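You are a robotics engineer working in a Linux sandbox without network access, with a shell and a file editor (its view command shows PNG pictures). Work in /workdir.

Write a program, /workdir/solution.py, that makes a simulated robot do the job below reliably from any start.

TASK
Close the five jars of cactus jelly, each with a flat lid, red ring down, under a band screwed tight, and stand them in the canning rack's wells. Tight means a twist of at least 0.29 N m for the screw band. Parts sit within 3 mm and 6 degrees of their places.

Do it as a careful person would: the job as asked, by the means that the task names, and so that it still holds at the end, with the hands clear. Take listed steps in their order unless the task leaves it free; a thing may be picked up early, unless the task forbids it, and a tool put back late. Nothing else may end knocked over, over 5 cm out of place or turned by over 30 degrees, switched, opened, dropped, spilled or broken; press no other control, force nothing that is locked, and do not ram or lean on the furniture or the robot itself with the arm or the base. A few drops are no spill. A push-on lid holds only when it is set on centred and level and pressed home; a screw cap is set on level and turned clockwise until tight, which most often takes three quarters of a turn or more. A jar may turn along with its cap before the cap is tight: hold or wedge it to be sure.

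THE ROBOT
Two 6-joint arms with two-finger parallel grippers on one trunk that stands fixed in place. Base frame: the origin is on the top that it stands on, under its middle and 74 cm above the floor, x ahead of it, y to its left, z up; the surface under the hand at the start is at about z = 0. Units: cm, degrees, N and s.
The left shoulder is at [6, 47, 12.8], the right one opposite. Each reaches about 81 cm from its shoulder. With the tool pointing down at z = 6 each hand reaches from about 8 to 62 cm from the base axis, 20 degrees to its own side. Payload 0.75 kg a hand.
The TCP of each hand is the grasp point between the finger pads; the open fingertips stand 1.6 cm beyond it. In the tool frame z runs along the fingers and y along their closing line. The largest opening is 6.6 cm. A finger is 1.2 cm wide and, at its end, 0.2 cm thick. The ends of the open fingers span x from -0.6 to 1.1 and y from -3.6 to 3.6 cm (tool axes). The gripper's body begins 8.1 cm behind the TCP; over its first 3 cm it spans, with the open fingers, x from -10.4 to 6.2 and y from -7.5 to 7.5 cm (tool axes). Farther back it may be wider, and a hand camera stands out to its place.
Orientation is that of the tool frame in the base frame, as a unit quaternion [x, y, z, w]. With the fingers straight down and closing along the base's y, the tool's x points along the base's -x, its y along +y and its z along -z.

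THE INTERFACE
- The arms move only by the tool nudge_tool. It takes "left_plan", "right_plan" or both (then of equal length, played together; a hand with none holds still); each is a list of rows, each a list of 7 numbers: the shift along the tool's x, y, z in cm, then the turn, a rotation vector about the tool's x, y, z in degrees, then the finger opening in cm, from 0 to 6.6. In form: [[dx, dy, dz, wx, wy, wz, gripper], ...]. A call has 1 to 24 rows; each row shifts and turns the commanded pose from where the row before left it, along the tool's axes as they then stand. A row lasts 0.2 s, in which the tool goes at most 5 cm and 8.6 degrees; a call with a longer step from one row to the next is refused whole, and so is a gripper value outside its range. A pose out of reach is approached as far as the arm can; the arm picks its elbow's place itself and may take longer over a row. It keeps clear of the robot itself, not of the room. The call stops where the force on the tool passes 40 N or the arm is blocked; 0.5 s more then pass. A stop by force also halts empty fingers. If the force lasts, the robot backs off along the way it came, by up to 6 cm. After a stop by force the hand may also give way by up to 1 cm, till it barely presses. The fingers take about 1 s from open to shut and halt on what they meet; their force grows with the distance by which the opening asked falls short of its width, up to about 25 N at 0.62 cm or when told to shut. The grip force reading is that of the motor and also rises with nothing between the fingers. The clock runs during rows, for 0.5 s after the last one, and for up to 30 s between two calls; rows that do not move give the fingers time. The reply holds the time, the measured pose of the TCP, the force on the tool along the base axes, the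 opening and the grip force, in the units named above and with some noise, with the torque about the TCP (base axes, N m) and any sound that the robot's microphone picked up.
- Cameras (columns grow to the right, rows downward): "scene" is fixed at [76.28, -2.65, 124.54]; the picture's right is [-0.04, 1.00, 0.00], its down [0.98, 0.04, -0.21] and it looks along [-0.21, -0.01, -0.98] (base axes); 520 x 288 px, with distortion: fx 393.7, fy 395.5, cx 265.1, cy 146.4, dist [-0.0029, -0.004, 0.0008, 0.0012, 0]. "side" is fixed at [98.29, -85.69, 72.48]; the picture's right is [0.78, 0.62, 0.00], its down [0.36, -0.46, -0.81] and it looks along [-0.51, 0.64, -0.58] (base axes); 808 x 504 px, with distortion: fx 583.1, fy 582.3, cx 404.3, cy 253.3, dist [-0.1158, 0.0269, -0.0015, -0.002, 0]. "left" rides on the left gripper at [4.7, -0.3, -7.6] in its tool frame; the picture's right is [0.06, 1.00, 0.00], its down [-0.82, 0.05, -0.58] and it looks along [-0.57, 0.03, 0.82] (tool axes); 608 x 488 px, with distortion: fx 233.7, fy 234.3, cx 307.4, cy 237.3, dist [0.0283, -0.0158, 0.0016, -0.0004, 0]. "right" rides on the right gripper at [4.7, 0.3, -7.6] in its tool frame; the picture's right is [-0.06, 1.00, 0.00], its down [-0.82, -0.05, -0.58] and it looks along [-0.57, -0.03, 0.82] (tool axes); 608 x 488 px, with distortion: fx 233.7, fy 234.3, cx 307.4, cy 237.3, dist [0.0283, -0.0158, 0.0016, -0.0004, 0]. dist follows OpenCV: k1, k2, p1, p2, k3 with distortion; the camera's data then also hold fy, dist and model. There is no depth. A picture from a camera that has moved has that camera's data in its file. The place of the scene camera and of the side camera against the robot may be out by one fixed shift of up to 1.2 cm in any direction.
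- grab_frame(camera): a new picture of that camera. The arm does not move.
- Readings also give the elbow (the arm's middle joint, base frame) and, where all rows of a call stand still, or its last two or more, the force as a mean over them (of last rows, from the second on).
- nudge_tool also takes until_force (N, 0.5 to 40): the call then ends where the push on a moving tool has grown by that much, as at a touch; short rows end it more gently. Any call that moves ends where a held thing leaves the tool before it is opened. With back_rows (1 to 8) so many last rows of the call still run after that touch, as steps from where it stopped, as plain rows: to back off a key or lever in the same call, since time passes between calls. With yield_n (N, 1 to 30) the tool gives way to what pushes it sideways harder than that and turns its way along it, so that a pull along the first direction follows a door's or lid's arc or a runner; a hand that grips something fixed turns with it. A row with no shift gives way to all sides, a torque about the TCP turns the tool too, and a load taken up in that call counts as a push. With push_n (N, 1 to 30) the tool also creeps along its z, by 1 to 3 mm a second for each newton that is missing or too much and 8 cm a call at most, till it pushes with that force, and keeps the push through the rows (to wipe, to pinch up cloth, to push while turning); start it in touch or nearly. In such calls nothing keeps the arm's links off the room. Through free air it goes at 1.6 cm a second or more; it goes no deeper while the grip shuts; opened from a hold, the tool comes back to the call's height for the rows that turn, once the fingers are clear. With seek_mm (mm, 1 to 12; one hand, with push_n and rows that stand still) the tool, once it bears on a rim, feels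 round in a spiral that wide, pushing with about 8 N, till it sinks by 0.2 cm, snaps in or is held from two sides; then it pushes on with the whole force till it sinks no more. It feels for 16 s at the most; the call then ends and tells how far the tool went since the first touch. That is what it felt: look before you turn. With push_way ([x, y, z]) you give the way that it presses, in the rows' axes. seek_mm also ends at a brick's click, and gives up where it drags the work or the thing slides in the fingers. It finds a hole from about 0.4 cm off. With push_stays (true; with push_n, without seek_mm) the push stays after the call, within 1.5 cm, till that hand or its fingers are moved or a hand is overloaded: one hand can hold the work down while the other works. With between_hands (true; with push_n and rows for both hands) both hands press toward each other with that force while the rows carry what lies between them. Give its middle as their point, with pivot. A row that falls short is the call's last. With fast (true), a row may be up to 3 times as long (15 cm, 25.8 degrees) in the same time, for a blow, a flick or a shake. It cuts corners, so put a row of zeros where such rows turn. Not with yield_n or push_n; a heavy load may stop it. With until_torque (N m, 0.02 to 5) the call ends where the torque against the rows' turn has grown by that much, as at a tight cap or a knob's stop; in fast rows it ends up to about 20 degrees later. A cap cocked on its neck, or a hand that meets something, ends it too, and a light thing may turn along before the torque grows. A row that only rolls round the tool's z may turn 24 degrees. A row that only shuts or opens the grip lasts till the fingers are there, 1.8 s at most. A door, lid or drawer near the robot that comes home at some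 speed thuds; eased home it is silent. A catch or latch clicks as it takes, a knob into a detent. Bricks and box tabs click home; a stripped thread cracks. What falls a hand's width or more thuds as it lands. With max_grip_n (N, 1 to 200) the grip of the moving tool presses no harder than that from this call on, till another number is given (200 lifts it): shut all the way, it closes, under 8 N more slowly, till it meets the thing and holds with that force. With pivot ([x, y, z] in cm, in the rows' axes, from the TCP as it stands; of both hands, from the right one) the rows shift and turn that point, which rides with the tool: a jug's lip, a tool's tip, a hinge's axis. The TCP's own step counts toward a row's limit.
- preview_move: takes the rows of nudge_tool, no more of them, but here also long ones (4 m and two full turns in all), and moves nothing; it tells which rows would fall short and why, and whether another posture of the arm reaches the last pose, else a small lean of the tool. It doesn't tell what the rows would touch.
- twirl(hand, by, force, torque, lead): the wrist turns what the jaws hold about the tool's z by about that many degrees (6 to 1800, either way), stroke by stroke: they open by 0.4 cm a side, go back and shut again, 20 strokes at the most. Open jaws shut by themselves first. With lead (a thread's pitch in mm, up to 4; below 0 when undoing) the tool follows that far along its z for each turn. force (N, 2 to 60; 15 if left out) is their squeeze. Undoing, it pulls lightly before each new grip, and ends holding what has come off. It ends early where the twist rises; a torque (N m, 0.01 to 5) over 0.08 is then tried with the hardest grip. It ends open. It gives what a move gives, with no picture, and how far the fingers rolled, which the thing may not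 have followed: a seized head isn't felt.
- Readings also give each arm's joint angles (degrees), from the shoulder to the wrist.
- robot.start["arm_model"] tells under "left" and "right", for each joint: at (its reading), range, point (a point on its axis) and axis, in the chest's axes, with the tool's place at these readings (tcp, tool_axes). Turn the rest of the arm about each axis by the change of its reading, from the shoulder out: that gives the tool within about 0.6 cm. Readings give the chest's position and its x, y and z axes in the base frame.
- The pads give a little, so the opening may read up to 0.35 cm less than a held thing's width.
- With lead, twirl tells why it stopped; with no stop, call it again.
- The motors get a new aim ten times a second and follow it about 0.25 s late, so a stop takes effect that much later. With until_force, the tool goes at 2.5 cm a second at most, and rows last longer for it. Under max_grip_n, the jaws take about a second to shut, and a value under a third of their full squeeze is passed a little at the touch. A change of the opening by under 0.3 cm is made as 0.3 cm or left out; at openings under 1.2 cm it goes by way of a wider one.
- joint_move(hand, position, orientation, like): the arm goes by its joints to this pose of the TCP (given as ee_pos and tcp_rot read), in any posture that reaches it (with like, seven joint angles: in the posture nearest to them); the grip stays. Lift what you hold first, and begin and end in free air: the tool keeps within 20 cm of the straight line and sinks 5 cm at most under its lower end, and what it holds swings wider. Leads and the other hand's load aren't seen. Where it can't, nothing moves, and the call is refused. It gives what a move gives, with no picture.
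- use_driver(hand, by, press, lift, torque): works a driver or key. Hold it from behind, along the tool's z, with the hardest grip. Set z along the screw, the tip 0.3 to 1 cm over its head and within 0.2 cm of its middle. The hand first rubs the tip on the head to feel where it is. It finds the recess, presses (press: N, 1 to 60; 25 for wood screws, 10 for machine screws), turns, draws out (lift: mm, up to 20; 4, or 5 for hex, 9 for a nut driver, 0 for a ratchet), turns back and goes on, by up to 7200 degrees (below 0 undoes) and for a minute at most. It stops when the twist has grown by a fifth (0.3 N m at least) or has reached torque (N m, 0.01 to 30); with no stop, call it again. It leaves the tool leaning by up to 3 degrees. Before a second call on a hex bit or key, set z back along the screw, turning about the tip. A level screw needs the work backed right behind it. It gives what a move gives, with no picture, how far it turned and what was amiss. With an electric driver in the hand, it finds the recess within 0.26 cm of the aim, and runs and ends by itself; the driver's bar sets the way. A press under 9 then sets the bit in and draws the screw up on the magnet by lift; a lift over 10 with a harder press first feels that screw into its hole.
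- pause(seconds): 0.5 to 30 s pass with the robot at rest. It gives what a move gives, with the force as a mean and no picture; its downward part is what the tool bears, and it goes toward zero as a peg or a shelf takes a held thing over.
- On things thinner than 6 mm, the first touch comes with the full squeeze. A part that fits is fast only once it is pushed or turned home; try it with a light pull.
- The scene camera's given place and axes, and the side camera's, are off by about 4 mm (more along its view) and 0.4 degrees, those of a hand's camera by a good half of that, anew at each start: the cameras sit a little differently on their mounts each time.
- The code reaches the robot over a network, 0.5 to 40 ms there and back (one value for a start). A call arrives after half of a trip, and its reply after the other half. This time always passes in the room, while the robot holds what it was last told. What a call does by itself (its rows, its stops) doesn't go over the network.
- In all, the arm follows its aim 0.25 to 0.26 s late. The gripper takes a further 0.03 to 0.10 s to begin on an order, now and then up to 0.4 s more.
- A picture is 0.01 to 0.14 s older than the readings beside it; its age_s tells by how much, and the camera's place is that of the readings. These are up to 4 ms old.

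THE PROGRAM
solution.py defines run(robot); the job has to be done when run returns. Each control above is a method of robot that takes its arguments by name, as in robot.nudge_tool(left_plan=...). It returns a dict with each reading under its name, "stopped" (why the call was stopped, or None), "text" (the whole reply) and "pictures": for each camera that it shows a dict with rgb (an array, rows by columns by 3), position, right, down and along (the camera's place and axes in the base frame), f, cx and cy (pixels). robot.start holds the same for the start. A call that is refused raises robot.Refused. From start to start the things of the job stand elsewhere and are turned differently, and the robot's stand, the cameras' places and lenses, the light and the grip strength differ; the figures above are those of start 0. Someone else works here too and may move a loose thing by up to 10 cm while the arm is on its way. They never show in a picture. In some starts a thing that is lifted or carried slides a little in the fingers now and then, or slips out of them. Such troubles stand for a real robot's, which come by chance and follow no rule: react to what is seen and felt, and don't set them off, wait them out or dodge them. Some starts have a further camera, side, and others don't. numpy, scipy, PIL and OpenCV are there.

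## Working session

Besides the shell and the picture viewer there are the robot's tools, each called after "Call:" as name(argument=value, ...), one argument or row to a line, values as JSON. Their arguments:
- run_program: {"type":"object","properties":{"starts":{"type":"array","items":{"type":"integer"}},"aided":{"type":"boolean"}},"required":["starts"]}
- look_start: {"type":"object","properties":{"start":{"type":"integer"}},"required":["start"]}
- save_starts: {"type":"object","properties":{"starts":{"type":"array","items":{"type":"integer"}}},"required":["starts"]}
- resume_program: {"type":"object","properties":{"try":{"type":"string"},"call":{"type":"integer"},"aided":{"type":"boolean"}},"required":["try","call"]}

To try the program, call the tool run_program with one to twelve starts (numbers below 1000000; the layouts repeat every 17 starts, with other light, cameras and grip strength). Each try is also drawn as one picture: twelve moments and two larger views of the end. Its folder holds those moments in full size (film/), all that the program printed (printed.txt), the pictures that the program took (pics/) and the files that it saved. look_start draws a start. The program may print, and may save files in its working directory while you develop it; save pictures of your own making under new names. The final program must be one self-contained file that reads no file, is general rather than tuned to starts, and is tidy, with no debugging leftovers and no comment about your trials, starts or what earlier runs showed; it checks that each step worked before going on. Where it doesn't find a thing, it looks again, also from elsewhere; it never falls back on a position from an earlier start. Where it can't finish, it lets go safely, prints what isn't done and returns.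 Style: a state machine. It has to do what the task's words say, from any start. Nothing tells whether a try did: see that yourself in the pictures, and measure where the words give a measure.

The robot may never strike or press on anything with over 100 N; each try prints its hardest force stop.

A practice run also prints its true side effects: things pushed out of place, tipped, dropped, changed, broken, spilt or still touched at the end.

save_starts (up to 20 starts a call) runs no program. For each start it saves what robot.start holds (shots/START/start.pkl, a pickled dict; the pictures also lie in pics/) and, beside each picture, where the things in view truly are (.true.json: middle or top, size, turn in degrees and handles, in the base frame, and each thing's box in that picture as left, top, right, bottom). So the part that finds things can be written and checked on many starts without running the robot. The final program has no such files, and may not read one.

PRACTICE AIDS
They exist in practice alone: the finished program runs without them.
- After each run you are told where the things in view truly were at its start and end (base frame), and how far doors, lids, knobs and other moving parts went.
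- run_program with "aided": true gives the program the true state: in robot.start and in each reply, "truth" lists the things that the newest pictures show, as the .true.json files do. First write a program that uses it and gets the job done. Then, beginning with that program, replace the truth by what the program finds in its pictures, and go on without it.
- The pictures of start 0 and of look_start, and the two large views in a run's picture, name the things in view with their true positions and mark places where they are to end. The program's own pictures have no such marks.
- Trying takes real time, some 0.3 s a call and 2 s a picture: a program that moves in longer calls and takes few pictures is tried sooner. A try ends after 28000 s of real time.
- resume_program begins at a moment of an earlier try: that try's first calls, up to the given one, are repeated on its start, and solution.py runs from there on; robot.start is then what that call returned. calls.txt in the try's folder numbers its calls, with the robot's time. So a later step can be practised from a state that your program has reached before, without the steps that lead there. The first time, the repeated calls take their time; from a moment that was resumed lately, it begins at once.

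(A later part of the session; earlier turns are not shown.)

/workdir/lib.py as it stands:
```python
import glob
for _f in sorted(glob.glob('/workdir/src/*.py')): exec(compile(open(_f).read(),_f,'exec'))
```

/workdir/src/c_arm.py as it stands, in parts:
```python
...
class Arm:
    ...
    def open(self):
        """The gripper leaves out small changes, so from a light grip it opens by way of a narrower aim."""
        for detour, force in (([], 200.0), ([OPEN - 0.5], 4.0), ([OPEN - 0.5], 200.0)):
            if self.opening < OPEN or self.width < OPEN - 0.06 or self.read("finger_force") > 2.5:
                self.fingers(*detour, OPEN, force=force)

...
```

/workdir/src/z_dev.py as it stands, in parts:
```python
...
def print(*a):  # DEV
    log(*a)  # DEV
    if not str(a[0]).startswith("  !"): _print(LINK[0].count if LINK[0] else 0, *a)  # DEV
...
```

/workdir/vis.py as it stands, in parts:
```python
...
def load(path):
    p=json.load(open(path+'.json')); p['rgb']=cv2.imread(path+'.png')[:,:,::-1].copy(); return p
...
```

```bash
cd /workdir && cat src/b_vision.py
```

```text
# ---------------------------------------------------------------- pictures

GREY, RED, GOLD, JELLY = range(4)
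ALL, NEAR, FAR, WALL, FOOT = 0, 1, -1, 2, 3

# Radius and height of each kind of part.
BULK = {"lid": (3.36, 0.3), "band": (3.7, 1.65), "jar": (3.4, 9.6), "lying jar": (3.4, 9.6), "closed jar": (3.7, 10.02),
        "rack": (12.3, 3.85), "arm's foot": (7.5, 17.0)}

# The edges of each part, from the middle of its top: radius, height, rounding (of a wall: its length),
# the side of the part that shows it, channel, sign of the outward step.
EDGES = {
    "lid": [(3.36, -0.03, 0.0, ALL, GREY, 0), (2.86, 0.0, 0.0, ALL, GREY, 0), (2.57, -0.08, 0.0, ALL, GREY, 0),
            (1.22, -0.08, 0.0, ALL, GREY, 0), (0.97, -0.06, 0.0, ALL, GREY, 0)],
    "band": [(2.81, 0.0, 0.0, ALL, GREY, 0), (2.80, -0.05, 0.0, NEAR, GOLD, 1),
             (3.29, -0.17, 0.30, FAR, GOLD, -1), (3.53, -1.42, 0.10, NEAR, GOLD, -1)],
    "jar": [(2.82, 0.0, 0.0, NEAR, RED, -1), (2.83, -0.70, 0.0, FAR, RED, -1),
            (3.20, -0.54, 0.0, NEAR, GREY, 0), (3.20, 0.0, 0.0, FAR, GREY, 0)],
    "lying jar": [(3.05, -2.4, 6.2, WALL, JELLY, -1), (3.05, -8.85, 0.0, FOOT, JELLY, -1), (2.85, -0.7, 0.0, NEAR, JELLY, 0),
                  (3.2, -0.54, 0.0, NEAR, GREY, 0), (3.2, 0.0, 0.0, NEAR, GREY, 0)],
    "closed jar": [(3.55, -1.65, 0.0, NEAR, GOLD, 0), (3.29, -0.30, 0.30, NEAR, GOLD, 0), (3.55, -0.4, 1.0, WALL, GOLD, -1)],
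    "well": [(3.75, 0.0, 0.18, ALL, GREY, 0), (3.75, 0.0, -0.18, ALL, GREY, 0)],
}
# The edges that a jar shows from the side, counted from its foot.
FLANK = [(3.41, 6.0, 5.0, WALL, GREY, 0), (3.1, 6.0, 5.0, WALL, GREY, 0), (3.1, 6.0, 5.0, WALL, RED, -1),
         (3.1, 0.75, 0.0, NEAR, GREY, 0), (3.1, 0.75, 0.0, NEAR, RED, -1), (2.7, 0.7, 0.7, NEAR, GREY, 0)]

PLATE_RADIUS = 10.2

# A finger in the tool frame, y counted outward from its pad.
TIP_Z, TIP_FRONT, TIP_BACK, TIP_THICK = 1.56, -0.09, 0.88, 0.21
FRONT_EDGE, BACK_EDGE = np.array([-1.09, 0.30, -3.0]), np.array([0.30, 0.64, -1.5])
PAD, HEEL = np.array([0.4, 0.0, TIP_Z]), np.array([TIP_BACK, 0.0, TIP_Z])
# The open fingertips are too close for a jar, but the fingers' back edges spread: here they fit its neck, and its band.
WAIST, ROOT = np.array([1.28, 0.0, -0.44]), np.array([1.88, 0.0, -3.44])


def jelly_share(colours):
    """Even behind the glass's reflections, jelly is less green than wood, board or label."""
    r, g, b = np.moveaxis(colours, -1, 0)
    return np.clip((r + b - 2 * g) / (r + b + 2 * g + 60) / 0.1 - 0.2, 0, 1)


class Shot:
    """A picture and the pose of its camera."""

    def __init__(self, picture):
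        self.image = np.asarray(picture["rgb"], np.float32)
        self.origin = np.array(picture["position"], float)
        u, _, v = np.linalg.svd(np.array([picture["right"], picture["down"], picture["along"]], float))
        self.axes = u @ v
        self.focal = np.array([picture["f"], picture.get("fy", picture["f"])], float)
        self.middle = np.array([picture["cx"], picture["cy"]], float)
        self.dist = np.array(picture.get("dist", [0.0] * 5), float)
        self.clear = np.zeros(self.image.shape[:2], np.uint8)
        self.clear[3:-3, 3:-3] = 1
        self.slope_cache = {}

    def copy(self):
        """The same picture, with a mask of its own."""
        twin = copy.copy(self)
        twin.clear = self.clear.copy()
        return twin

    def move(self, shift, rotation):
        self.origin = rotation @ self.origin + shift
        self.axes = self.axes @ rotation.T

    def project(self, points):
        q = (np.asarray(points, float) - self.origin) @ self.axes.T
        depth = np.maximum(q[..., 2], 0.05)
        x, y = q[..., 0] / depth, q[..., 1] / depth
        r = np.minimum(x * x + y * y, 3.0)
        k1, k2, p1, p2, k3 = self.dist
        gain = 1 + r * (k1 + r * (k2 + r * k3))
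        bent = [x * gain + 2 * p1 * x * y + p2 * (r + 2 * x * x), y * gain + p1 * (r + 2 * y * y) + 2 * p2 * x * y]
        return np.stack(bent, -1) * self.focal + self.middle

    def ray(self, pixels):
        lens = np.array([[self.focal[0], 0, self.middle[0]], [0, self.focal[1], self.middle[1]], [0, 0, 1]])
        q = cv2.undistortPoints(np.asarray(pixels, float).reshape(-1, 1, 2), lens, self.dist).reshape(-1, 2)
        return unit(np.c_[q, np.ones(len(q))] @ self.axes)

    def depth(self, point):
        return float((point - self.origin) @ self.axes[2])

    @staticmethod
    def pick(layer, pixels, mode=cv2.INTER_LINEAR):
        grid = np.asarray(pixels, np.float32)
        grid = grid if grid.ndim == 3 else grid.reshape(-1, 1, 2)
        return cv2.remap(layer, grid, None, mode).reshape(np.shape(pixels)[:-1] + layer.shape[2:])

    def shows(self, pixels):
        return self.pick(self.clear, pixels, cv2.INTER_NEAREST) > 0

    def colours(self, points):
        pixels = self.project(points)
        return self.pick(self.image, pixels)[self.shows(pixels)]

    def slopes(self, channel, blur):
        """The channel's gradient, along columns and along rows."""
        if (channel, blur) not in self.slope_cache:
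            image = cv2.GaussianBlur(self.image, (0, 0), blur)
            r, g, b = np.moveaxis(image, 2, 0)
            if channel == GREY:
                layer = np.dstack([90 * np.log((r + g + b) / 3 + 50), 260 * (r - b) / (r + b + 60)])
            elif channel == JELLY:
                layer = 60 * jelly_share(image)
            elif channel == RED:
                layer = 150 * (r - g) / (r + g + 30)
            else:
                layer = 200 * ((r + g) / 2 - b) / ((r + g) / 2 + b + 40)
            gain = max(1.0, blur) / 8
            self.slope_cache[channel, blur] = [cv2.Sobel(layer, -1, i, 1 - i) * gain for i in (1, 0)]
        return self.slope_cache[channel, blur]

    def edge_strength(self, pixels, outward, channel, sign, blur):
        """How sharply the channel steps across an edge at these pixels (points by samples)."""
        gx, gy = (self.pick(layer, pixels) for layer in self.slopes(channel, blur))
        nx, ny = outward[:, None, 0].astype(np.float32), outward[:, None, 1].astype(np.float32)
        if channel == GREY:
            nx, ny = nx[..., None], ny[..., None]
        across, along = gx * nx + gy * ny, gx * ny - gy * nx
        if channel == GREY:
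            return np.linalg.norm(across, axis=-1) - 0.7 * np.linalg.norm(along, axis=-1)
        return (sign * across if sign else np.abs(across)) - 0.7 * np.abs(along)

    def hide(self, points, margin=0):
        """Marks the outline of these points as not to be read."""
        hull = cv2.convexHull(np.clip(self.project(points), -4000, 4000).astype(np.int32))
        cv2.fillConvexPoly(self.clear, hull, 0)
        if margin:
            cv2.polylines(self.clear, [hull], True, 0, 2 * margin)

    def hide_ahead(self, points, margin):
        """The same for a thing that may reach round behind the camera."""
        ahead = points[unit(points - self.origin) @ self.axes[2] > 0.45]
        if len(ahead) > 2:
            self.hide(ahead, margin)

    def hide_fingers(self, position, axes, opening):
        front, back = np.array([TIP_FRONT, 0, TIP_Z]), np.array([TIP_BACK, 0, TIP_Z])
        outer = back + [0, TIP_THICK, 0]
        blade = [front, back, outer, front + 2.4 * FRONT_EDGE, outer + 3.2 * BACK_EDGE, [-2.0, 3.0, -5.6]]
        root = list(itertools.product((-2.0, 2.35), (0.75, 4.4), (-3.3, -6.5)))
        for part, side in itertools.product((blade, root), (1, -1)):
            self.hide(position + ((np.array(part) + [0, opening / 2, 0]) * [1, side, 1]) @ axes.T, 4)
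        palm = np.array(list(itertools.product((-8.0, -1.5), (-6.0, 6.0), (-6.3, -7.5))))
        self.hide(position + palm @ axes.T)


def best_along(strength, steps):
    """For each row of samples, where its peak lies, and how high it is."""
    rows = np.arange(len(strength))
    i = np.clip(strength.argmax(1), 1, len(steps) - 2)
    before, peak, after = strength[rows, i - 1], strength[rows, i], strength[rows, i + 1]
    bend = np.minimum(before - 2 * peak + after, -1e-6)
    where = steps[i] + np.clip(0.5 * (before - after) / bend, -1, 1) * (steps[1] - steps[0])
    return where, np.where((peak >= before) & (peak >= after), peak, 0.0)


def finger_edges(opening):
    """Points on the fingers' outline as the hand camera sees it, and the way it runs there."""
    front, back = np.array([TIP_FRONT, opening / 2, TIP_Z]), np.array([TIP_BACK, opening / 2, TIP_Z])
    long, short = np.linspace(0.12, 1, 10)[:, None], np.linspace(0.2, 0.8, 6)[:, None]
    points = np.vstack([back + [0, TIP_THICK, 0] + long * BACK_EDGE, back + short * (front - back),
                        front + long * FRONT_EDGE])
    ways = np.vstack([0 * long + BACK_EDGE, 0 * short + back - front, 0 * long - FRONT_EDGE])
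    return np.vstack([points, points * [1, -1, 1]]), np.vstack([ways, ways * [-1, 1, -1]])


def plate_edges(feet):
    """The same for the front halves of the octagonal plates that the arms stand on."""
    outward = np.repeat([heading(angle) for angle in range(-90, 91, 45)], 9, 0)
    ways = cross(UP, outward)
    points = PLATE_RADIUS * outward + np.tile(np.linspace(-3.2, 3.2, 9), 5)[:, None] * ways
    return np.vstack([points + at_height(foot, 0.0) for foot in feet]), np.vstack([ways] * len(feet))


def camera_error(shot, points, ways, spans):
    """How far a camera truly sits from its given place, told by edges of the robot, which are sought so many pixels wide."""
    light = cv2.GaussianBlur(np.log(shot.image.mean(2) + 30), (0, 0), 0.7)
    shift = np.zeros(3)
    for span in spans:
        pixels = shot.project(points - shift)
        along = unit(shot.project(points - shift + 0.01 * ways) - pixels)
        outward = np.c_[along[:, 1], -along[:, 0]]
        steps = np.arange(-span, span + 0.1, 0.5)
        line = pixels[:, None] + steps[:, None] * outward[:, None]
        rise = shot.pick(light, line + 0.5 * outward[:, None]) - shot.pick(light, line - 0.5 * outward[:, None])
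        where, height = best_along(np.sign(rise.sum()) * rise, steps)
        found, good = pixels + where[:, None] * outward, (height > 0.05) & shot.shows(pixels)

        def misfit(x):
            return np.sum((shot.project(points - x) - found) * outward, 1)[good]

        shift = least_squares(lambda x: np.r_[span / 3 * np.arctan(misfit(x) * 3 / span), x], shift).x
    return shift, float(np.sum(np.abs(misfit(shift)) < 0.8) / len(points))


class Part:
    """A round part: the middle of its top, its axis, and how well it fitted the picture that it was seen in."""

    def __init__(self, kind, centre, normal=UP, quality=0.0, shown=0.0):
        self.kind, self.centre, self.normal = kind, np.array(centre, float), np.array(normal, float)
        self.quality, self.shown = quality, shown

    @property
    def lean(self):
        return angle_between(self.normal, UP)

    @property
    def foot(self):
        return self.centre - BULK[self.kind][1] * self.normal

    @property
    def middle(self):
        return (self.centre + self.foot) / 2

    def moved(self, shift, rotation):
        return Part(self.kind, rotation @ self.centre + shift, rotation @ self.normal, self.quality, self.shown)

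    def outline(self):
        radius, height = BULK[self.kind]
        levels = np.linspace(self.centre, self.foot, int(height / 3) + 2)
        return (levels[:, None] + radius * spokes(self.normal, 16)).reshape(-1, 3)

    def distance(self, points):
        radius, height = BULK[self.kind]
        along = (points - self.centre) @ self.normal
        out = np.linalg.norm(points - self.centre - along[:, None] * self.normal, axis=1) - radius
        return beyond(np.c_[out, np.abs(along + height / 2) - height / 2])


def beyond(excess):
    """The distance from a solid, given how far points lie beyond each pair of its faces."""
    return np.linalg.norm(np.maximum(excess, 0), axis=1) + np.minimum(excess.max(1), 0)


def edges_of(kind, from_side=False):
    flank = FLANK if kind == "closed jar" or kind == "jar" and from_side else []
    return EDGES[kind] + [(radius, height - BULK[kind][1], *rest) for radius, height, *rest in flank]


def edge_points(shot, edge, centre, normal, count):
    radius, height, rounding, side = edge[:4]
    if side == WALL:
        toward = cross(cross(normal, shot.origin - centre), normal)
        angle = np.degrees(np.arccos(min(radius / size(toward), 1)))
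        out = np.repeat([turn(normal, sign * angle) @ unit(toward) for sign in (1, -1)], int(count * rounding / 20) + 3, 0)
        heights = np.tile(np.linspace(height, height - rounding, len(out) // 2), 2)[:, None]
        along = np.sign(cross(out, toward) @ normal)[:, None] * normal
        return centre + heights * normal + radius * out, along, np.full(len(out), angle > 30)
    out = spokes(normal, count)
    along = cross(normal, out)
    points = centre + height * normal + radius * out
    sight = unit(shot.origin - points)
    if rounding:
        points = points + rounding * unit(cross(along, sight)) * np.sign(sight @ normal)[:, None]
    facing = np.sum(out * sight, 1) * (sight @ normal if side == FOOT else 1)
    return points, along, np.ones(count, bool) if side == ALL else side * facing > 0


def edge_pixels(shot, edge, centre, normal, count):
    points, along, facing = edge_points(shot, edge, centre, normal, count)
    pixels = shot.project(points)
    way = unit(shot.project(points + 0.01 * along) - pixels)
    outward = np.c_[way[:, 1], -way[:, 0]]
    return points, pixels, outward * np.sign(np.sum(outward * (pixels - pixels.mean(0)))), facing


def agreement(shot, edges, drawn, place, blur):
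    """How well drawn edges agree with the picture in each of many trials; place gives their pixels in these."""
    total, count, whole = 0.0, 0.0, 0
    for edge, (points, pixels, outward, facing) in zip(edges, drawn):
        if facing.any():
            at = place(points[facing, None], pixels[facing, None]).astype(np.float32)
            strength, shown = np.maximum(shot.edge_strength(at, outward[facing], *edge[4:], blur), 0), shot.shows(at)
            total, count, whole = total + np.sum(shown * strength / (strength + 4), 0), count + shown.sum(0), whole + facing.sum()
    return np.atleast_1d(total / (count + 0.25 * whole + 1e-6))


def slide_search(shot, edges, centre, normal, reach, deep):
    """Slides the part's edges over the picture, by up to reach cm across and deep cm in depth."""
    depth = shot.depth(centre)
    span = max(2.0, reach * shot.focal[0] / depth)
    step = max(1.0, span / 14)
    blur = 0.8 if step < 1.3 else 1.4 if step < 2.4 else 2.2
    grid = np.arange(-span, span + 0.01, step)
    shifts = np.array([s for s in itertools.product(grid, grid) if np.hypot(*s) <= span + 0.01])
    growth = max(edge[0] for edge in edges) * shot.focal[0] / depth * deep / depth
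    pivot, best = shot.project(centre), (-1.0, None, None)
    drawn = [edge_pixels(shot, edge, centre, normal, int(14 * edge[0]) + 4) for edge in edges]
    for scale in 1 + np.linspace(-1, 1, 2 * int(np.ceil(growth / step)) + 1) * deep / depth:
        score = agreement(shot, edges, drawn, lambda _, pixels: pivot + (pixels - pivot) * scale + shifts, blur)
        if score.max() > best[0]:
            best = (score.max(), shifts[score.argmax()], scale)
    ray = shot.ray(pivot + best[1])[0]
    return shot.origin + ray * depth / best[2] / (ray @ shot.axes[2])


def locate_held(shot, held, slide, swivel):
    """Fits a part that is held, given in tool axes. Between the fingers it can only slide (cm) and swivel (degrees)."""
    (p, r), edges, pivot = shot.tool, edges_of(held.kind, True), PAD if held.kind == "band" else WAIST
    if held.kind != "band":
        held = held.moved(-EY * (held.centre + held.normal * ((pivot - held.centre) @ held.normal))[1], np.eye(3))
    sideways = unit(cross(EY, held.normal))
    for axis, span, far in ((EY, swivel, slide), (sideways, swivel / 3, 0.45), (EY, swivel / 2, slide / 2), (sideways, 4, 0.15)):
        slides, trials = box((-far, far), (0, 0), (-far, far), 0.15), []
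        for angle in 2.0 * np.arange(-(span // 2), span // 2 + 1):
            part = held.moved(pivot - turn(axis, angle) @ pivot, turn(axis, angle))
            drawn = [edge_pixels(shot, edge, p + r @ part.centre, r @ part.normal, int(10 * edge[0]) + 4) for edge in edges]
            score = agreement(shot, edges, drawn, lambda points, _: shot.project(points + slides @ r.T), 2.2)
            score = score - 0.02 * np.linalg.norm(slides, axis=1) - 0.001 * abs(angle)
            trials.append((score.max(), part.moved(slides[score.argmax()], np.eye(3))))
        held = max(trials, key=lambda trial: trial[0])[1]
    return locate(shot, held.kind, p + r @ held.centre, r @ held.normal, 0.0, 0.1, 2.0, True).moved(-r.T @ p, r.T)


def find_edges(shot, edges, centre, normal, span):
    """Points of the part's edges in view: place, outward way in the picture, the real edge's offset, its strength."""
    steps, found, whole = np.arange(-span - 0.5, span + 0.6, 0.5), [], 0
    for edge in edges:
        points, pixels, outward, facing = edge_pixels(shot, edge, centre, normal, int(26 * edge[0]) + 4)
        strength = shot.edge_strength(pixels[:, None] + steps[:, None] * outward[:, None], outward, *edge[4:], 0.8)
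        found.append(np.column_stack([points, outward, *best_along(strength, steps)])[facing & shot.shows(pixels)])
        whole += facing.sum()
    shot.edge_ids = np.concatenate([[i] * len(f) for i, f in enumerate(found)])  # DEV
    found = np.vstack(found)
    return found[:, :3], found[:, 3:5], found[:, 5], found[:, 6], len(found) / max(whole, 1)


def locate(shot, kind, centre, normal=UP, reach=1.0, deep=0.5, lean=3.0, from_side=False):
    """Fits a part near a guess; reach, deep (cm) and lean (degrees) tell how far off the guess may be."""
    edges, centre, normal = edges_of(kind, from_side), np.array(centre, float), unit(np.array(normal, float))
    if shot.depth(centre) < 4:
        return Part(kind, centre, normal)
    guess, sight, tips, slack = centre, unit(centre - shot.origin), spokes(normal, 4)[:2], max(deep, 0.05)
    while reach > 0.12:
        centre = slide_search(shot, edges, centre, normal, reach, deep)
        reach, deep = reach / 4, deep / 2
    prior = np.vstack([np.r_[0.4 * sight / slack, 0, 0], np.eye(5)[3:] * 1.5 / lean, np.eye(5)[:3] * 0.3])
    for span in (2.5, 2.5, 2.0, 1.5, 1.5):
        points, outward, offset, strength, shown = find_edges(shot, edges, centre, normal, span)
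        if np.sum(strength > 1.2) < 15:
            return Part(kind, centre, normal, 0.0, shown)
        pixels = shot.project(points)
        moves = np.sum((shot.project(points + 0.01 * np.eye(3)[:, None]) - pixels) * outward, 2).T / 0.01
        arms = (points - centre) * RADIAN
        rows = np.c_[moves, (arms @ normal)[:, None] * (moves @ tips.T) - (arms @ tips.T) * (moves @ normal)[:, None]]
        drift = np.r_[prior[:3] @ np.r_[guess - centre, -(tips @ normal) / RADIAN], 0, 0, 0]
        sure, x = np.where(strength > 1.2, np.abs(strength) / (np.abs(strength) + 3), 0), np.zeros(5)
        for scale in np.array([4, 2, 1, 1, 1]) * span / 4:
            weighted = rows.T * sure / (1 + ((rows @ x - offset) / scale) ** 2)
            x = np.linalg.solve(weighted @ rows + prior.T @ prior, weighted @ offset + prior.T @ drift)
        centre, normal = centre + x[:3], unit(normal + RADIAN * x[3:] @ tips)
    return Part(kind, centre, normal, np.mean((sure > 0) & (np.abs(rows @ x - offset) < 0.7)), shown)


def locate_tilted(shot, part):
    """A part that has fitted poorly may lie at a slant."""
    def merit(fit):
        return fit.quality * min(fit.shown + 0.4, 1) + 0.05 * (fit is part)

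    best = part
    for slant, count, enough in ((15, 6, 0.58), (30, 9, 0.4)):
        if best.quality < enough:
            normals = [turn(axis, slant) @ part.normal for axis in spokes(part.normal, count)]
            best = max([best, *(locate(shot, part.kind, part.centre, normal, 0.8, 1.2, 12.0) for normal in normals)], key=merit)
    return best


def draw(shot, kind, seen, canvas, zoom=1, corner=(0, 0), colour=(0, 255, 0)):  # DEV
    for edge in edges_of(kind, True):  # DEV
        _, pixels, _, facing = edge_pixels(shot, edge, seen.centre, seen.normal, 40)  # DEV
        for p in ((pixels - corner + 0.5) * zoom - 0.5)[facing & shot.shows(pixels)]:  # DEV
            cv2.circle(canvas, (int(p[0] * 16), int(p[1] * 16)), 12, colour, -1, 8, 4)  # DEV


def ground_plan(shot, height, reach, scale=5):
    """The picture laid out on a level plane round the camera's foot: the plane's points and their pixels."""
    steps = np.arange(-reach, reach, 1 / scale)
    x, y = np.meshgrid(steps + shot.origin[0], steps + shot.origin[1], indexing="ij")
    points = np.dstack([x, y, np.full_like(x, height)])
    pixels = shot.project(points)
    pixels[unit(points - shot.origin) @ shot.axes[2] < 0.52] = -10
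    return points, pixels


def round_things(shot, height, reach, most=14):
    """Where rings about as wide as a jar's mouth show, if they lie at this height."""
    points, pixels = ground_plan(shot, height, reach)
    shown = cv2.erode(shot.shows(pixels).astype(np.float32), np.ones((3, 3)))
    r, g, b = np.moveaxis(cv2.GaussianBlur(shot.pick(shot.image, pixels), (0, 0), 0.7), 2, 0)
    tensor = 0
    for layer in (90 * np.log((r + g + b) / 3 + 50), 260 * (r - b) / (r + b + 60), 150 * (r - g) / (r + g + 30)):
        tensor = tensor + (cv2.Sobel(layer, -1, 1, 0) + 1j * cv2.Sobel(layer, -1, 0, 1)) ** 2 / 64
    tensor = shown * tensor / (np.abs(tensor) + 9)
    steps = np.arange(-22, 23) / 5
    offset = steps + 1j * steps[:, None]
    ring = np.exp(-((np.abs(offset) - 3.1) / 0.6) ** 2).astype(np.float32)
    radial = (ring * np.exp(2j * np.angle(offset))).astype(np.complex64)
    score = sum(cv2.filter2D(np.ascontiguousarray(part(tensor), np.float32), -1, part(radial).copy()) for part in (np.real, np.imag))
    score = score / (0.7 * cv2.filter2D(shown, -1, ring) + 0.3 * ring.sum())
    peaks = (score == cv2.dilate(score, np.ones((21, 21)))) & (score > 0.2)
    order = np.argsort(-score[peaks])[:most]
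    return points[peaks][order], score[peaks][order]


def colour_shares(shot, centre, normal, radii):
    """The shares of red, gold and grey on circles round a point."""
    colours = shot.colours(centre + np.multiply.outer(radii, spokes(normal, 36)).reshape(-1, 3))
    if len(colours) < 10:
        return 0.0, 0.0, 0.0
    r, g, b = colours.T + 4
    red = (g < 0.55 * r) & (b > 0.75 * g)
    gold = (b < 0.56 * g) & (g > 0.6 * r)
    grey = np.minimum(b, g) > 0.72 * r
    return red.mean(), gold.mean(), grey.mean()
```

```bash
cd /workdir && for s in "5 1095 1125" "15 225 250" "8 215 235"; do set -- $s; echo "--- start $1"; awk -v a=$2 -v b=$3 '$1>=a && $1<=b' runs/086_start$1/log.txt | cut -c1-220 | head -30; done; ls runs/086_start5 | head -20; grep -h "Trouble" runs/086_*/log.txt | cut -d' ' -f2- | sed 's/\[.*//' | sort | uniq -c | sort -rn
```

```text
--- start 5
1095   roll   18  0 e [-0.05 -0.04  0.07] F [-6.   6.5 -2.8] T [-0.07 -0.08 -0.09] w 6.30 
1096 twists [0.27 0.49 0.38 0.48] 0.15031673252851768
1096 == inspect_station t 1701 real 2412
1099 work shows band off 0.31 rise 0.36 lean 1.4
1099 top band [39.89 11.39 11.21] lean 1.4 q 0.70 1.00 | true [40.1, 11.3, 10.2] d [-0.2   0.08  0.18] tilt 0
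1099 == inspect_closed_jar t 1704 real 2415
1101 work shows band off 0.04 rise 0.37 lean 1.2
1101 top band [39.89 11.36 11.22] lean 1.2 q 0.71 1.00 | true [40.1, 11.3, 10.2] d [-0.2   0.04  0.19] tilt 0
1101 plan [('0.51', 2, 'l', 44)]
1101 == take_closed_jar t 1706 real 2418
1105 well 2 [ 40.45 -10.65   3.65] moved [-0.04  0.04  0.  ] [0.   0.   0.02] {2: 0.66}
1107 closed [-0.05  0.02 -0.01] q 0.68 1.00
1109 closed [-0.02  0.01 -0.03] q 0.59 0.63
1112 at [-0.12 -0.    0.02] [ 1.  -0.8  2.1]
1114 == stow t 1727 real 2437
1114   ! little room left 0.58
1115   ! stop 1115 ['left_ee_pos: [43.69, 9.78, 19.92]', 'left_contact_force: [-0.3, 0.3, 0.7]', 'left_gripper_width: 5.0', 'left_elbow: [12.7, 38.61, 41.41]', "left joints allow a turn about the tool's z of: [220.0, -13
1115 Trouble: stopped in row 7 (left hand): the held thing left the tool
1115 == regroup t 1730 real 2441
1116 == inspect_closed_jar t 1730 real 2442
1120 Trouble: the jar in work is not seen
1120 == regroup t 1736 real 2446
1120 == inspect_closed_jar t 1736 real 2446
1124 Trouble: the jar in work is not seen
1124 == regroup t 1740 real 2450
1124 == inspect_closed_jar t 1740 real 2450
--- start 15
227 well 0 [55.04 -9.63  3.65] moved [0.04 0.03 0.  ] [ 0.    0.03 -0.11] {0: 0.52, 1: 0.77, 2: 0.64}
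231 closed [ 0.52  0.22 -0.38] q 0.45 0.86
233 closed [ 0.   -0.1   0.01] q 0.46 0.85
239 at [-0.21  0.09 -0.03] [-3.7 -4.8  6.7]
241 == stow t 381 real 561
243   ! stop 243 ['right_ee_pos: [43.79, 12.54, 15.95]', 'right_contact_force: [2.7, 2.5, 0.4]', 'right_gripper_width: 4.99', 'right_elbow: [21.39, -27.69, 30.88]', "right joints allow a turn about the tool's z of: [230.
243 Trouble: stopped in row 7 (right hand): the held thing left the tool
243 == regroup t 385 real 567
244 == inspect_closed_jar t 386 real 568
248 Trouble: the jar in work is not seen
248 == regroup t 391 real 576
248 == inspect_closed_jar t 391 real 576
--- start 8
216 work shows band off 0.11 rise 0.39 lean 0.6
216 top band [41.18  9.64 11.11] lean 0.6 q 0.69 1.00 | true [40.9, 9.9, 10.2] d [ 0.28 -0.27  0.08] tilt 0
216 == inspect_closed_jar t 346 real 537
218 work shows band off 0.02 rise 0.42 lean 1.1
218 top band [41.19  9.63 11.14] lean 1.1 q 0.68 1.00 | true [40.9, 9.9, 10.2] d [ 0.3  -0.29  0.11] tilt 0
218 plan [('0.24', 2, 'l', 62), ('0.94', 0, 'r', 62), ('0.24', 2, 'l', 62), ('0.41', 4, 'r', 32), ('0.24', 2, 'l', 62), ('0.18', 3, 'r', 32), ('0.26', 2, 'l', 54), ('0.55', 1, 'l', 62)]
218 == take_closed_jar t 348 real 542
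224 well 2 [46.53 -9.89  3.65] moved [-0.03 -0.04  0.  ] [0.01 0.02 0.04] {0: 0.58, 2: 0.57, 3: 0.63, 4: 0.68}
228 closed [ 0.01 -1.86  0.3 ] q 0.19 0.89
228 Trouble: the closed jar is not where it was
228 == regroup t 369 real 572
228 == inspect_closed_jar t 369 real 572
232 Trouble: the jar in work is not seen
232 == regroup t 377 real 583
232 == inspect_closed_jar t 377 real 583
calls.txt
film
film.png
log.txt
pics
printed.txt
shots.pkl
solution.py
state_0.pkl
state_1000.pkl
state_1002.pkl
state_1014.pkl
state_1017.pkl
state_1027.pkl
state_104.pkl
state_1044.pkl
state_1047.pkl
state_1069.pkl
state_1073.pkl
state_108.pkl
     45 Trouble: the right hand does not reach 
     30 Trouble: the jar in work is not seen
     22 Trouble: no further jar is seen
     14 Trouble: the jar is not where it was
     13 Trouble: the well is not where it was
     11 Trouble: the left hand does not reach 
      7 Trouble: the right hand has no room to take the next part
      2 Trouble: the lid is not where it was
      2 Trouble: stopped in row 7 (left hand): the held thing left the tool
      1 Trouble: the lid does not sit in the fingers as it should
      1 Trouble: the jar does not go into its ring
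      1 Trouble: the closed jar is not where it was
      1 Trouble: stopped in row 8 (right hand): the force on the tool passed its limit at 40 N (the readings are from after the stop)
      1 Trouble: stopped in row 7 (right hand): the held thing left the tool
      1 Trouble: stopped in row 6 (right hand): the force on the tool passed its limit at 40 N (the readings are from after the stop)
      1 Trouble: stopped in row 5 (right hand): the held thing left the tool
      1 Trouble: stopped in row 4 (right hand): the force on the tool passed its limit at 40 N (the readings are from after the stop)
      1 Trouble: stopped in row 4 (left hand): the held thing left the tool
      1 Trouble: stopped in row 1 (left hand): the held thing left the tool
      1 Trouble: stopped in row 1 (left hand): the force on the tool passed its limit at 44 N (the readings are from after the stop)
      1 Trouble: stopped in row 1 (left hand): the arm was blocked
```

```bash
cd /workdir && cat ed.py build.py ld.py t55.py e12.py
```

```text
class F:
    def __init__(s,p): s.p='/workdir/src/'+p; s.s=open(s.p).read()
    def rep(s,a,b):
        assert s.s.count(a)==1,(s.s.count(a),a); s.s=s.s.replace(a,b); return s
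    def between(s,a,b,new):
        assert s.s.count(a)==1,(s.s.count(a),a); i=s.s.index(a); j=s.s.index(b,i); s.s=s.s[:i]+new+s.s[j:]; return s
    def __enter__(s): return s
    def __exit__(s,t,*a):
        if t is None: open(s.p,'w').write(s.s)
"""Concatenates src into one self-contained file: python build.py [target]"""
import glob, sys, ast, re
target = sys.argv[1] if len(sys.argv) > 1 else '/workdir/solution.py'
text = ''
for f in sorted(glob.glob('/workdir/src/*.py')):
    if f.endswith('z_dev.py'): continue
    text += ''.join(l for l in open(f) if not l.rstrip().endswith('# DEV'))
    if not text.endswith('\n'): text += '\n'
text = re.sub(r'\n{4,}', '\n\n\n', text)
tree = ast.parse(text)
open(target, 'w').write(text)
import builtins, collections
stores = collections.Counter(); loads = collections.Counter()
for n in ast.walk(tree):
    if isinstance(n, ast.Name): (loads if isinstance(n.ctx, ast.Load) else stores)[n.id] += 1
    elif isinstance(n, ast.Attribute): (loads if isinstance(n.ctx, ast.Load) else stores)['.' + n.attr] += 1
    elif isinstance(n, (ast.FunctionDef, ast.ClassDef)): stores['def ' + n.name] += 1
    elif isinstance(n, ast.arg): stores[n.arg] += 1
    elif isinstance(n, ast.alias): stores[(n.asname or n.name)] += 1
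    elif isinstance(n, ast.ExceptHandler) and n.name: stores[n.name] += 1
for k in stores:
    name = k.replace('def ', '')
    if not loads[name] and not loads['.' + name] and name not in ('_', '__init__', 'run'): print('unused', k)
for k in loads:
    if k[0] != '.' and not stores[k] and not stores['def ' + k] and not hasattr(builtins, k): print('undefined', k)
for fn in ast.walk(tree):
    if isinstance(fn, ast.FunctionDef):
        s = {n.id for n in ast.walk(fn) if isinstance(n, ast.Name) and isinstance(n.ctx, ast.Store)} | {a.arg for a in fn.args.args}
        l = {n.id for n in ast.walk(fn) if isinstance(n, ast.Name) and isinstance(n.ctx, ast.Load)}
        if s - l - {'_', 'self'}: print('unused in', fn.name, s - l - {'_', 'self'})
print(len(text.splitlines()), 'lines; longest', max(map(len, text.splitlines())))
from lib import *; import builtins; print=builtins.print
import glob,json,os
def folder(run): return '/workdir/runs/'+run if os.path.isdir('/workdir/runs/'+run) else sorted(glob.glob('/workdir/runs/%s*'%run))[0]
def job_of(run,call=None):
    d=folder(run); calls=sorted(int(f.split('_')[-1][:-4]) for f in glob.glob(d+'/state_*.pkl'))
    return pickle.load(open(d+'/state_%d.pkl'%(calls[-1] if call is None else call),'rb'))[0]
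def shots_of(run,job=None,want=None):
    """count -> shot"""
    d=folder(run); out={}
    pics=[f for f in sorted(glob.glob(d+'/pics/*.png'),key=lambda f:int(os.path.basename(f).split('_')[0])) if not os.path.basename(f).startswith('000_')]
    grabs=[int(l.split()[0]) for l in open(d+'/calls.txt') if 'grab_frame' in l][-len(pics):]
    by=dict(zip(grabs,pics))
    for count,hand,origin,axes,tool,q,width,focal,middle,dist,held in pickle.load(open(d+'/shots.pkl','rb')):
        if count not in by or want and not want(count,held): continue
        f=by[count]; assert hand in f,(f,hand)
        sh=Shot(dict(rgb=cv2.imread(f)[...,::-1],position=origin,right=axes[0],down=axes[1],along=axes[2],f=focal[0],fy=focal[1],cx=middle[0],cy=middle[1],dist=dist))
        sh.tool,sh.q,sh.hand,sh.width,sh.file=tool,q,hand,width,f; sh.held=held and Part(*held)
        sh.hide_fingers(*tool,width)
        if job: getattr(job,hand).place(sh)
        out[count]=sh
    return out
def canvas(sh,zoom=1): return cv2.resize(np.ascontiguousarray(sh.image[...,::-1]).astype(np.uint8),None,fx=zoom,fy=zoom,interpolation=cv2.INTER_CUBIC)
def dots(im,sh,pts,zoom=1,col=(0,255,0)):
    for p in (sh.project(pts)+.5)*zoom-.5:
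        if np.abs(p).max()<5000: cv2.circle(im,(int(p[0]*16),int(p[1]*16)),20,col,-1,8,4)
def sheet(ims,cols,name='w/a.png'):
    H=max(i.shape[0] for i in ims);W=max(i.shape[1] for i in ims)
    out=np.zeros((H*((len(ims)+cols-1)//cols),W*cols,3),np.uint8)
    for k,i in enumerate(ims): out[k//cols*H:k//cols*H+i.shape[0],k%cols*W:k%cols*W+i.shape[1]]=i
    cv2.imwrite('/workdir/'+name,out)
from ld import *
import sys
ims=[]
for spec in sys.argv[3:]:
    run,calls=spec.split(':'); S=shots_of(run)
    if '-' in calls: a,b=map(int,calls.split('-')); cs=[c for c in S if a<=c<=b]
    else: cs=[int(c) for c in calls.split(',')]
    for c in cs:
        sh=S[c]; im=canvas(sh)
        if sh.held: draw(sh,sh.held.kind,sh.held.moved(*sh.tool),im)
        im[sh.clear==0]=(im[sh.clear==0]*0.7).astype(np.uint8)
        z=float(sys.argv[2]); im=cv2.resize(im,None,fx=z,fy=z,interpolation=cv2.INTER_AREA)
        cv2.putText(im,run[-8:]+':%d'%c,(3,14),0,0.5,(0,255,0),1); ims.append(im)
sheet(ims,int(sys.argv[1]))
import lib
orig=lib.Job.next_step
def next_step(self):
    if self.loose("lying jar"):
        self.had=True
        return self.stand_up
    if getattr(self,'had',False):
        lib.tell(self,'end',self.loose('jar')[-1],True)
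        return None
    return orig(self)
lib.Job.next_step=next_step
```

```bash
cd /workdir && for d in runs/086_start*; do echo "--- $d"; grep -n "left the tool\|passed its limit\|blocked" $d/log.txt | grep Trouble | while IFS=: read n rest; do echo "$(awk -v n=$n 'NR<n && /==/ {l=$0} END{print l}' $d/log.txt | cut -c1-40) >> ${rest:0:100}"; done; tail -n 3 $d/printed.txt | cut -c1-200; done; cat runs/086_start15/printed.txt | tail -20 | cut -c1-400
```

```text
--- runs/086_start0
215 == tighten t 354 real 560 >> 231 Trouble: stopped in row 1 (left hand): the force on the tool passed its limit at 44 N (the readi
1060 Trouble: the right hand does not reach [37. 16. 14.]
1060 Trouble: the right hand does not reach [37. 16. 14.]
1064 Not done: 1 of the jars do not stand closed in the rack.
--- runs/086_start1
964 == tighten t 1502 real 2346 >> 987 Trouble: stopped in row 4 (left hand): the held thing left the tool
987 Trouble: stopped in row 4 (left hand): the held thing left the tool
1287 All jars stand closed in the rack.
--- runs/086_start13
69 == take_jar t 129 real 169 >> 86 Trouble: stopped in row 5 (right hand): the held thing left the tool
870 == stow t 1349 real 2135 >> 873 Trouble: stopped in row 4 (right hand): the force on the tool passed its limit at 40 N (the read
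873 == regroup t 1355 real 2147 >> 874 Trouble: stopped in row 8 (right hand): the force on the tool passed its limit at 40 N (the read
874 Trouble: the right hand does not reach [62.  0. 15.]
874 Trouble: the right hand does not reach [62.  0. 15.]
878 Not done: 3 of the jars do not stand closed in the rack.
--- runs/086_start15
241 == stow t 381 real 561 >> 243 Trouble: stopped in row 7 (right hand): the held thing left the tool
1694 Trouble: no further jar is seen
1756 Trouble: no further jar is seen
1757 Not done: 1 of the jars do not stand closed in the rack.
--- runs/086_start16
791 Trouble: the jar is not where it was
819 Trouble: the jar is not where it was
823 Not done: 5 of the jars do not stand closed in the rack.
--- runs/086_start2
156 == set_band t 259 real 382 >> 157 Trouble: stopped in row 7 (left hand): the held thing left the tool
829 == stow t 1257 real 1867 >> 830 Trouble: stopped in row 6 (right hand): the force on the tool passed its limit at 40 N (the read
831 Trouble: the right hand does not reach [45. 11. 14.]
831 Trouble: the right hand does not reach [45. 11. 14.]
835 Not done: 2 of the jars do not stand closed in the rack.
--- runs/086_start3
538 == set_lid t 838 real 1250 >> 539 Trouble: stopped in row 1 (left hand): the held thing left the tool
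921 == stow t 1394 real 2033 >> 937 Trouble: stopped in row 1 (left hand): the arm was blocked
937 Trouble: the left hand does not reach [65. -5. 17.]
937 Trouble: the left hand does not reach [65. -5. 17.]
941 Not done: 2 of the jars do not stand closed in the rack.
--- runs/086_start4
1144 All jars stand closed in the rack.
--- runs/086_start5
1114 == stow t 1727 real 2437 >> 1115 Trouble: stopped in row 7 (left hand): the held thing left the tool
1317 Trouble: no further jar is seen
1379 Trouble: no further jar is seen
1380 Not done: 1 of the jars do not stand closed in the rack.
--- runs/086_start7
996 Trouble: the right hand has no room to take the next part
1007 Trouble: the right hand has no room to take the next part
1236 All jars stand closed in the rack.
--- runs/086_start8
1593 Trouble: no further jar is seen
1655 Trouble: no further jar is seen
1656 Not done: 1 of the jars do not stand closed in the rack.
--- runs/086_start9
511 Trouble: the right hand does not reach [34. 18. 16.]
511 Trouble: the right hand does not reach [34. 18. 16.]
513 Not done: 3 of the jars do not stand closed in the rack.
243 Trouble: stopped in row 7 (right hand): the held thing left the tool
248 Trouble: the jar in work is not seen
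252 Trouble: the jar in work is not seen
256 Trouble: the jar in work is not seen
260 Trouble: the jar in work is not seen
306 Trouble: the jar is not where it was
501 Trouble: the well is not where it was
714 Trouble: the well is not where it was
1260 Trouble: no further jar is seen
1322 Trouble: no further jar is seen
1384 Trouble: no further jar is seen
1446 Trouble: no further jar is seen
1508 Trouble: no further jar is seen
1570 Trouble: no further jar is seen
1632 Trouble: no further jar is seen
1694 Trouble: no further jar is seen
1756 Trouble: no further jar is seen
1757 Not done: 1 of the jars do not stand closed in the rack.
```

```bash
cd /workdir && OMP_NUM_THREADS=1 python t55.py 3 0.8 086_start5:1118,1120 086_start15:246,248 086_start8:228,230 2>&1 | tail -3
```

```text
(no output)
```

View /workdir/w/a.png

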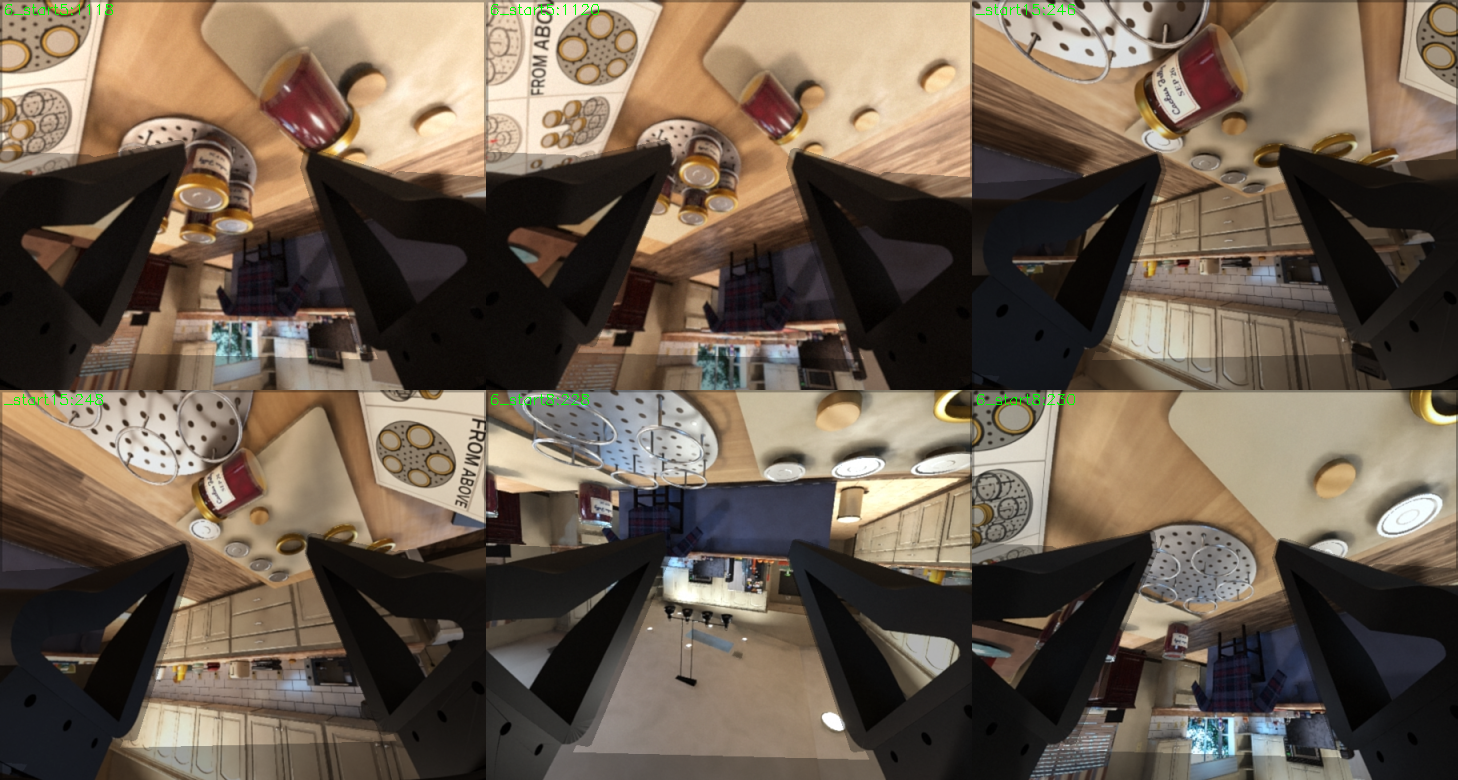

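```bash
cd /workdir && python - <<'E'
import json,glob,pickle,collections
t=json.load(open(sorted(glob.glob('shots/0/pics/*scene*.true.json'))[0]))
print(type(t), list(t)[:3] if isinstance(t,dict) else '')
L=t if isinstance(t,list) else t[[k for k in t if isinstance(t[k],list)][0]]
print(collections.Counter(x['name'] for x in L))
s=pickle.load(open('shots/0/start.pkl','rb')); print(s['arm_model']['left']['range'])
E
cat t76.py; tail -25 runs/086_start8/printed.txt | cut -c1-150 | head -3
```

```text
<class 'dict'> ['time_s', 'things']
Counter({'jelly jar': 5, 'flat lid': 5, 'screw band': 5, 'canning rack': 1})
[[-175.0, 175.0], [-104.0, 70.0], [0.0, 0.0], [2.0, 178.0], [-175.0, 175.0], [-105.0, 126.0], [-175.0, 175.0]]
from ld import *
import sys,lib
class R: pass
def layout(n,foot=0.0):
    s=pickle.load(open('shots/%d/start.pkl'%n,'rb')); robot=R(); robot.start=s
    job=Job(robot); room=job.room
    tr=json.load(open(glob.glob('shots/%d/pics/*scene*.true.json'%n)[0])); tr=tr['things'] if isinstance(tr,dict) else tr
    t=[t for t in tr if 'rack' in t['name']][0]
    room.rack=Spot(*t['centre'][:2],t['yaw']+18)
    for t in tr:
        k={'jelly jar':'jar','flat lid':'lid','screw band':'band'}.get(t['name'])
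        if k and t['tilt']<20: room.parts.append(Part(k,at_height(t['centre'],t['foot_top_z'][1])))
    for a in job.arms: a.model.error[6]=foot; a.model.error[4]=foot/0.36
    return job
if __name__=='__main__':
  lib.log=lambda *a: print('   ',*a)
  lib.ROOT_PITCHES=eval(sys.argv[1])
  for n in map(int,sys.argv[3:]):
    job=layout(n,float(sys.argv[2])); job.choose_station(); arm=job.right
    print('L%d'%n,'dist %.1f'%apart(job.station,arm.shoulder),{p:round(float(job.room_to_deliver(arm,job.station,p)),2) for p in (40,45,50,55,60)})
    job.room.forget(job.waiting_jars()[0])
    job.next_move(Part('closed jar',job.station+CLOSED_HEIGHT*UP),None)
228 Trouble: the closed jar is not where it was
232 Trouble: the jar in work is not seen
236 Trouble: the jar in work is not seen
```

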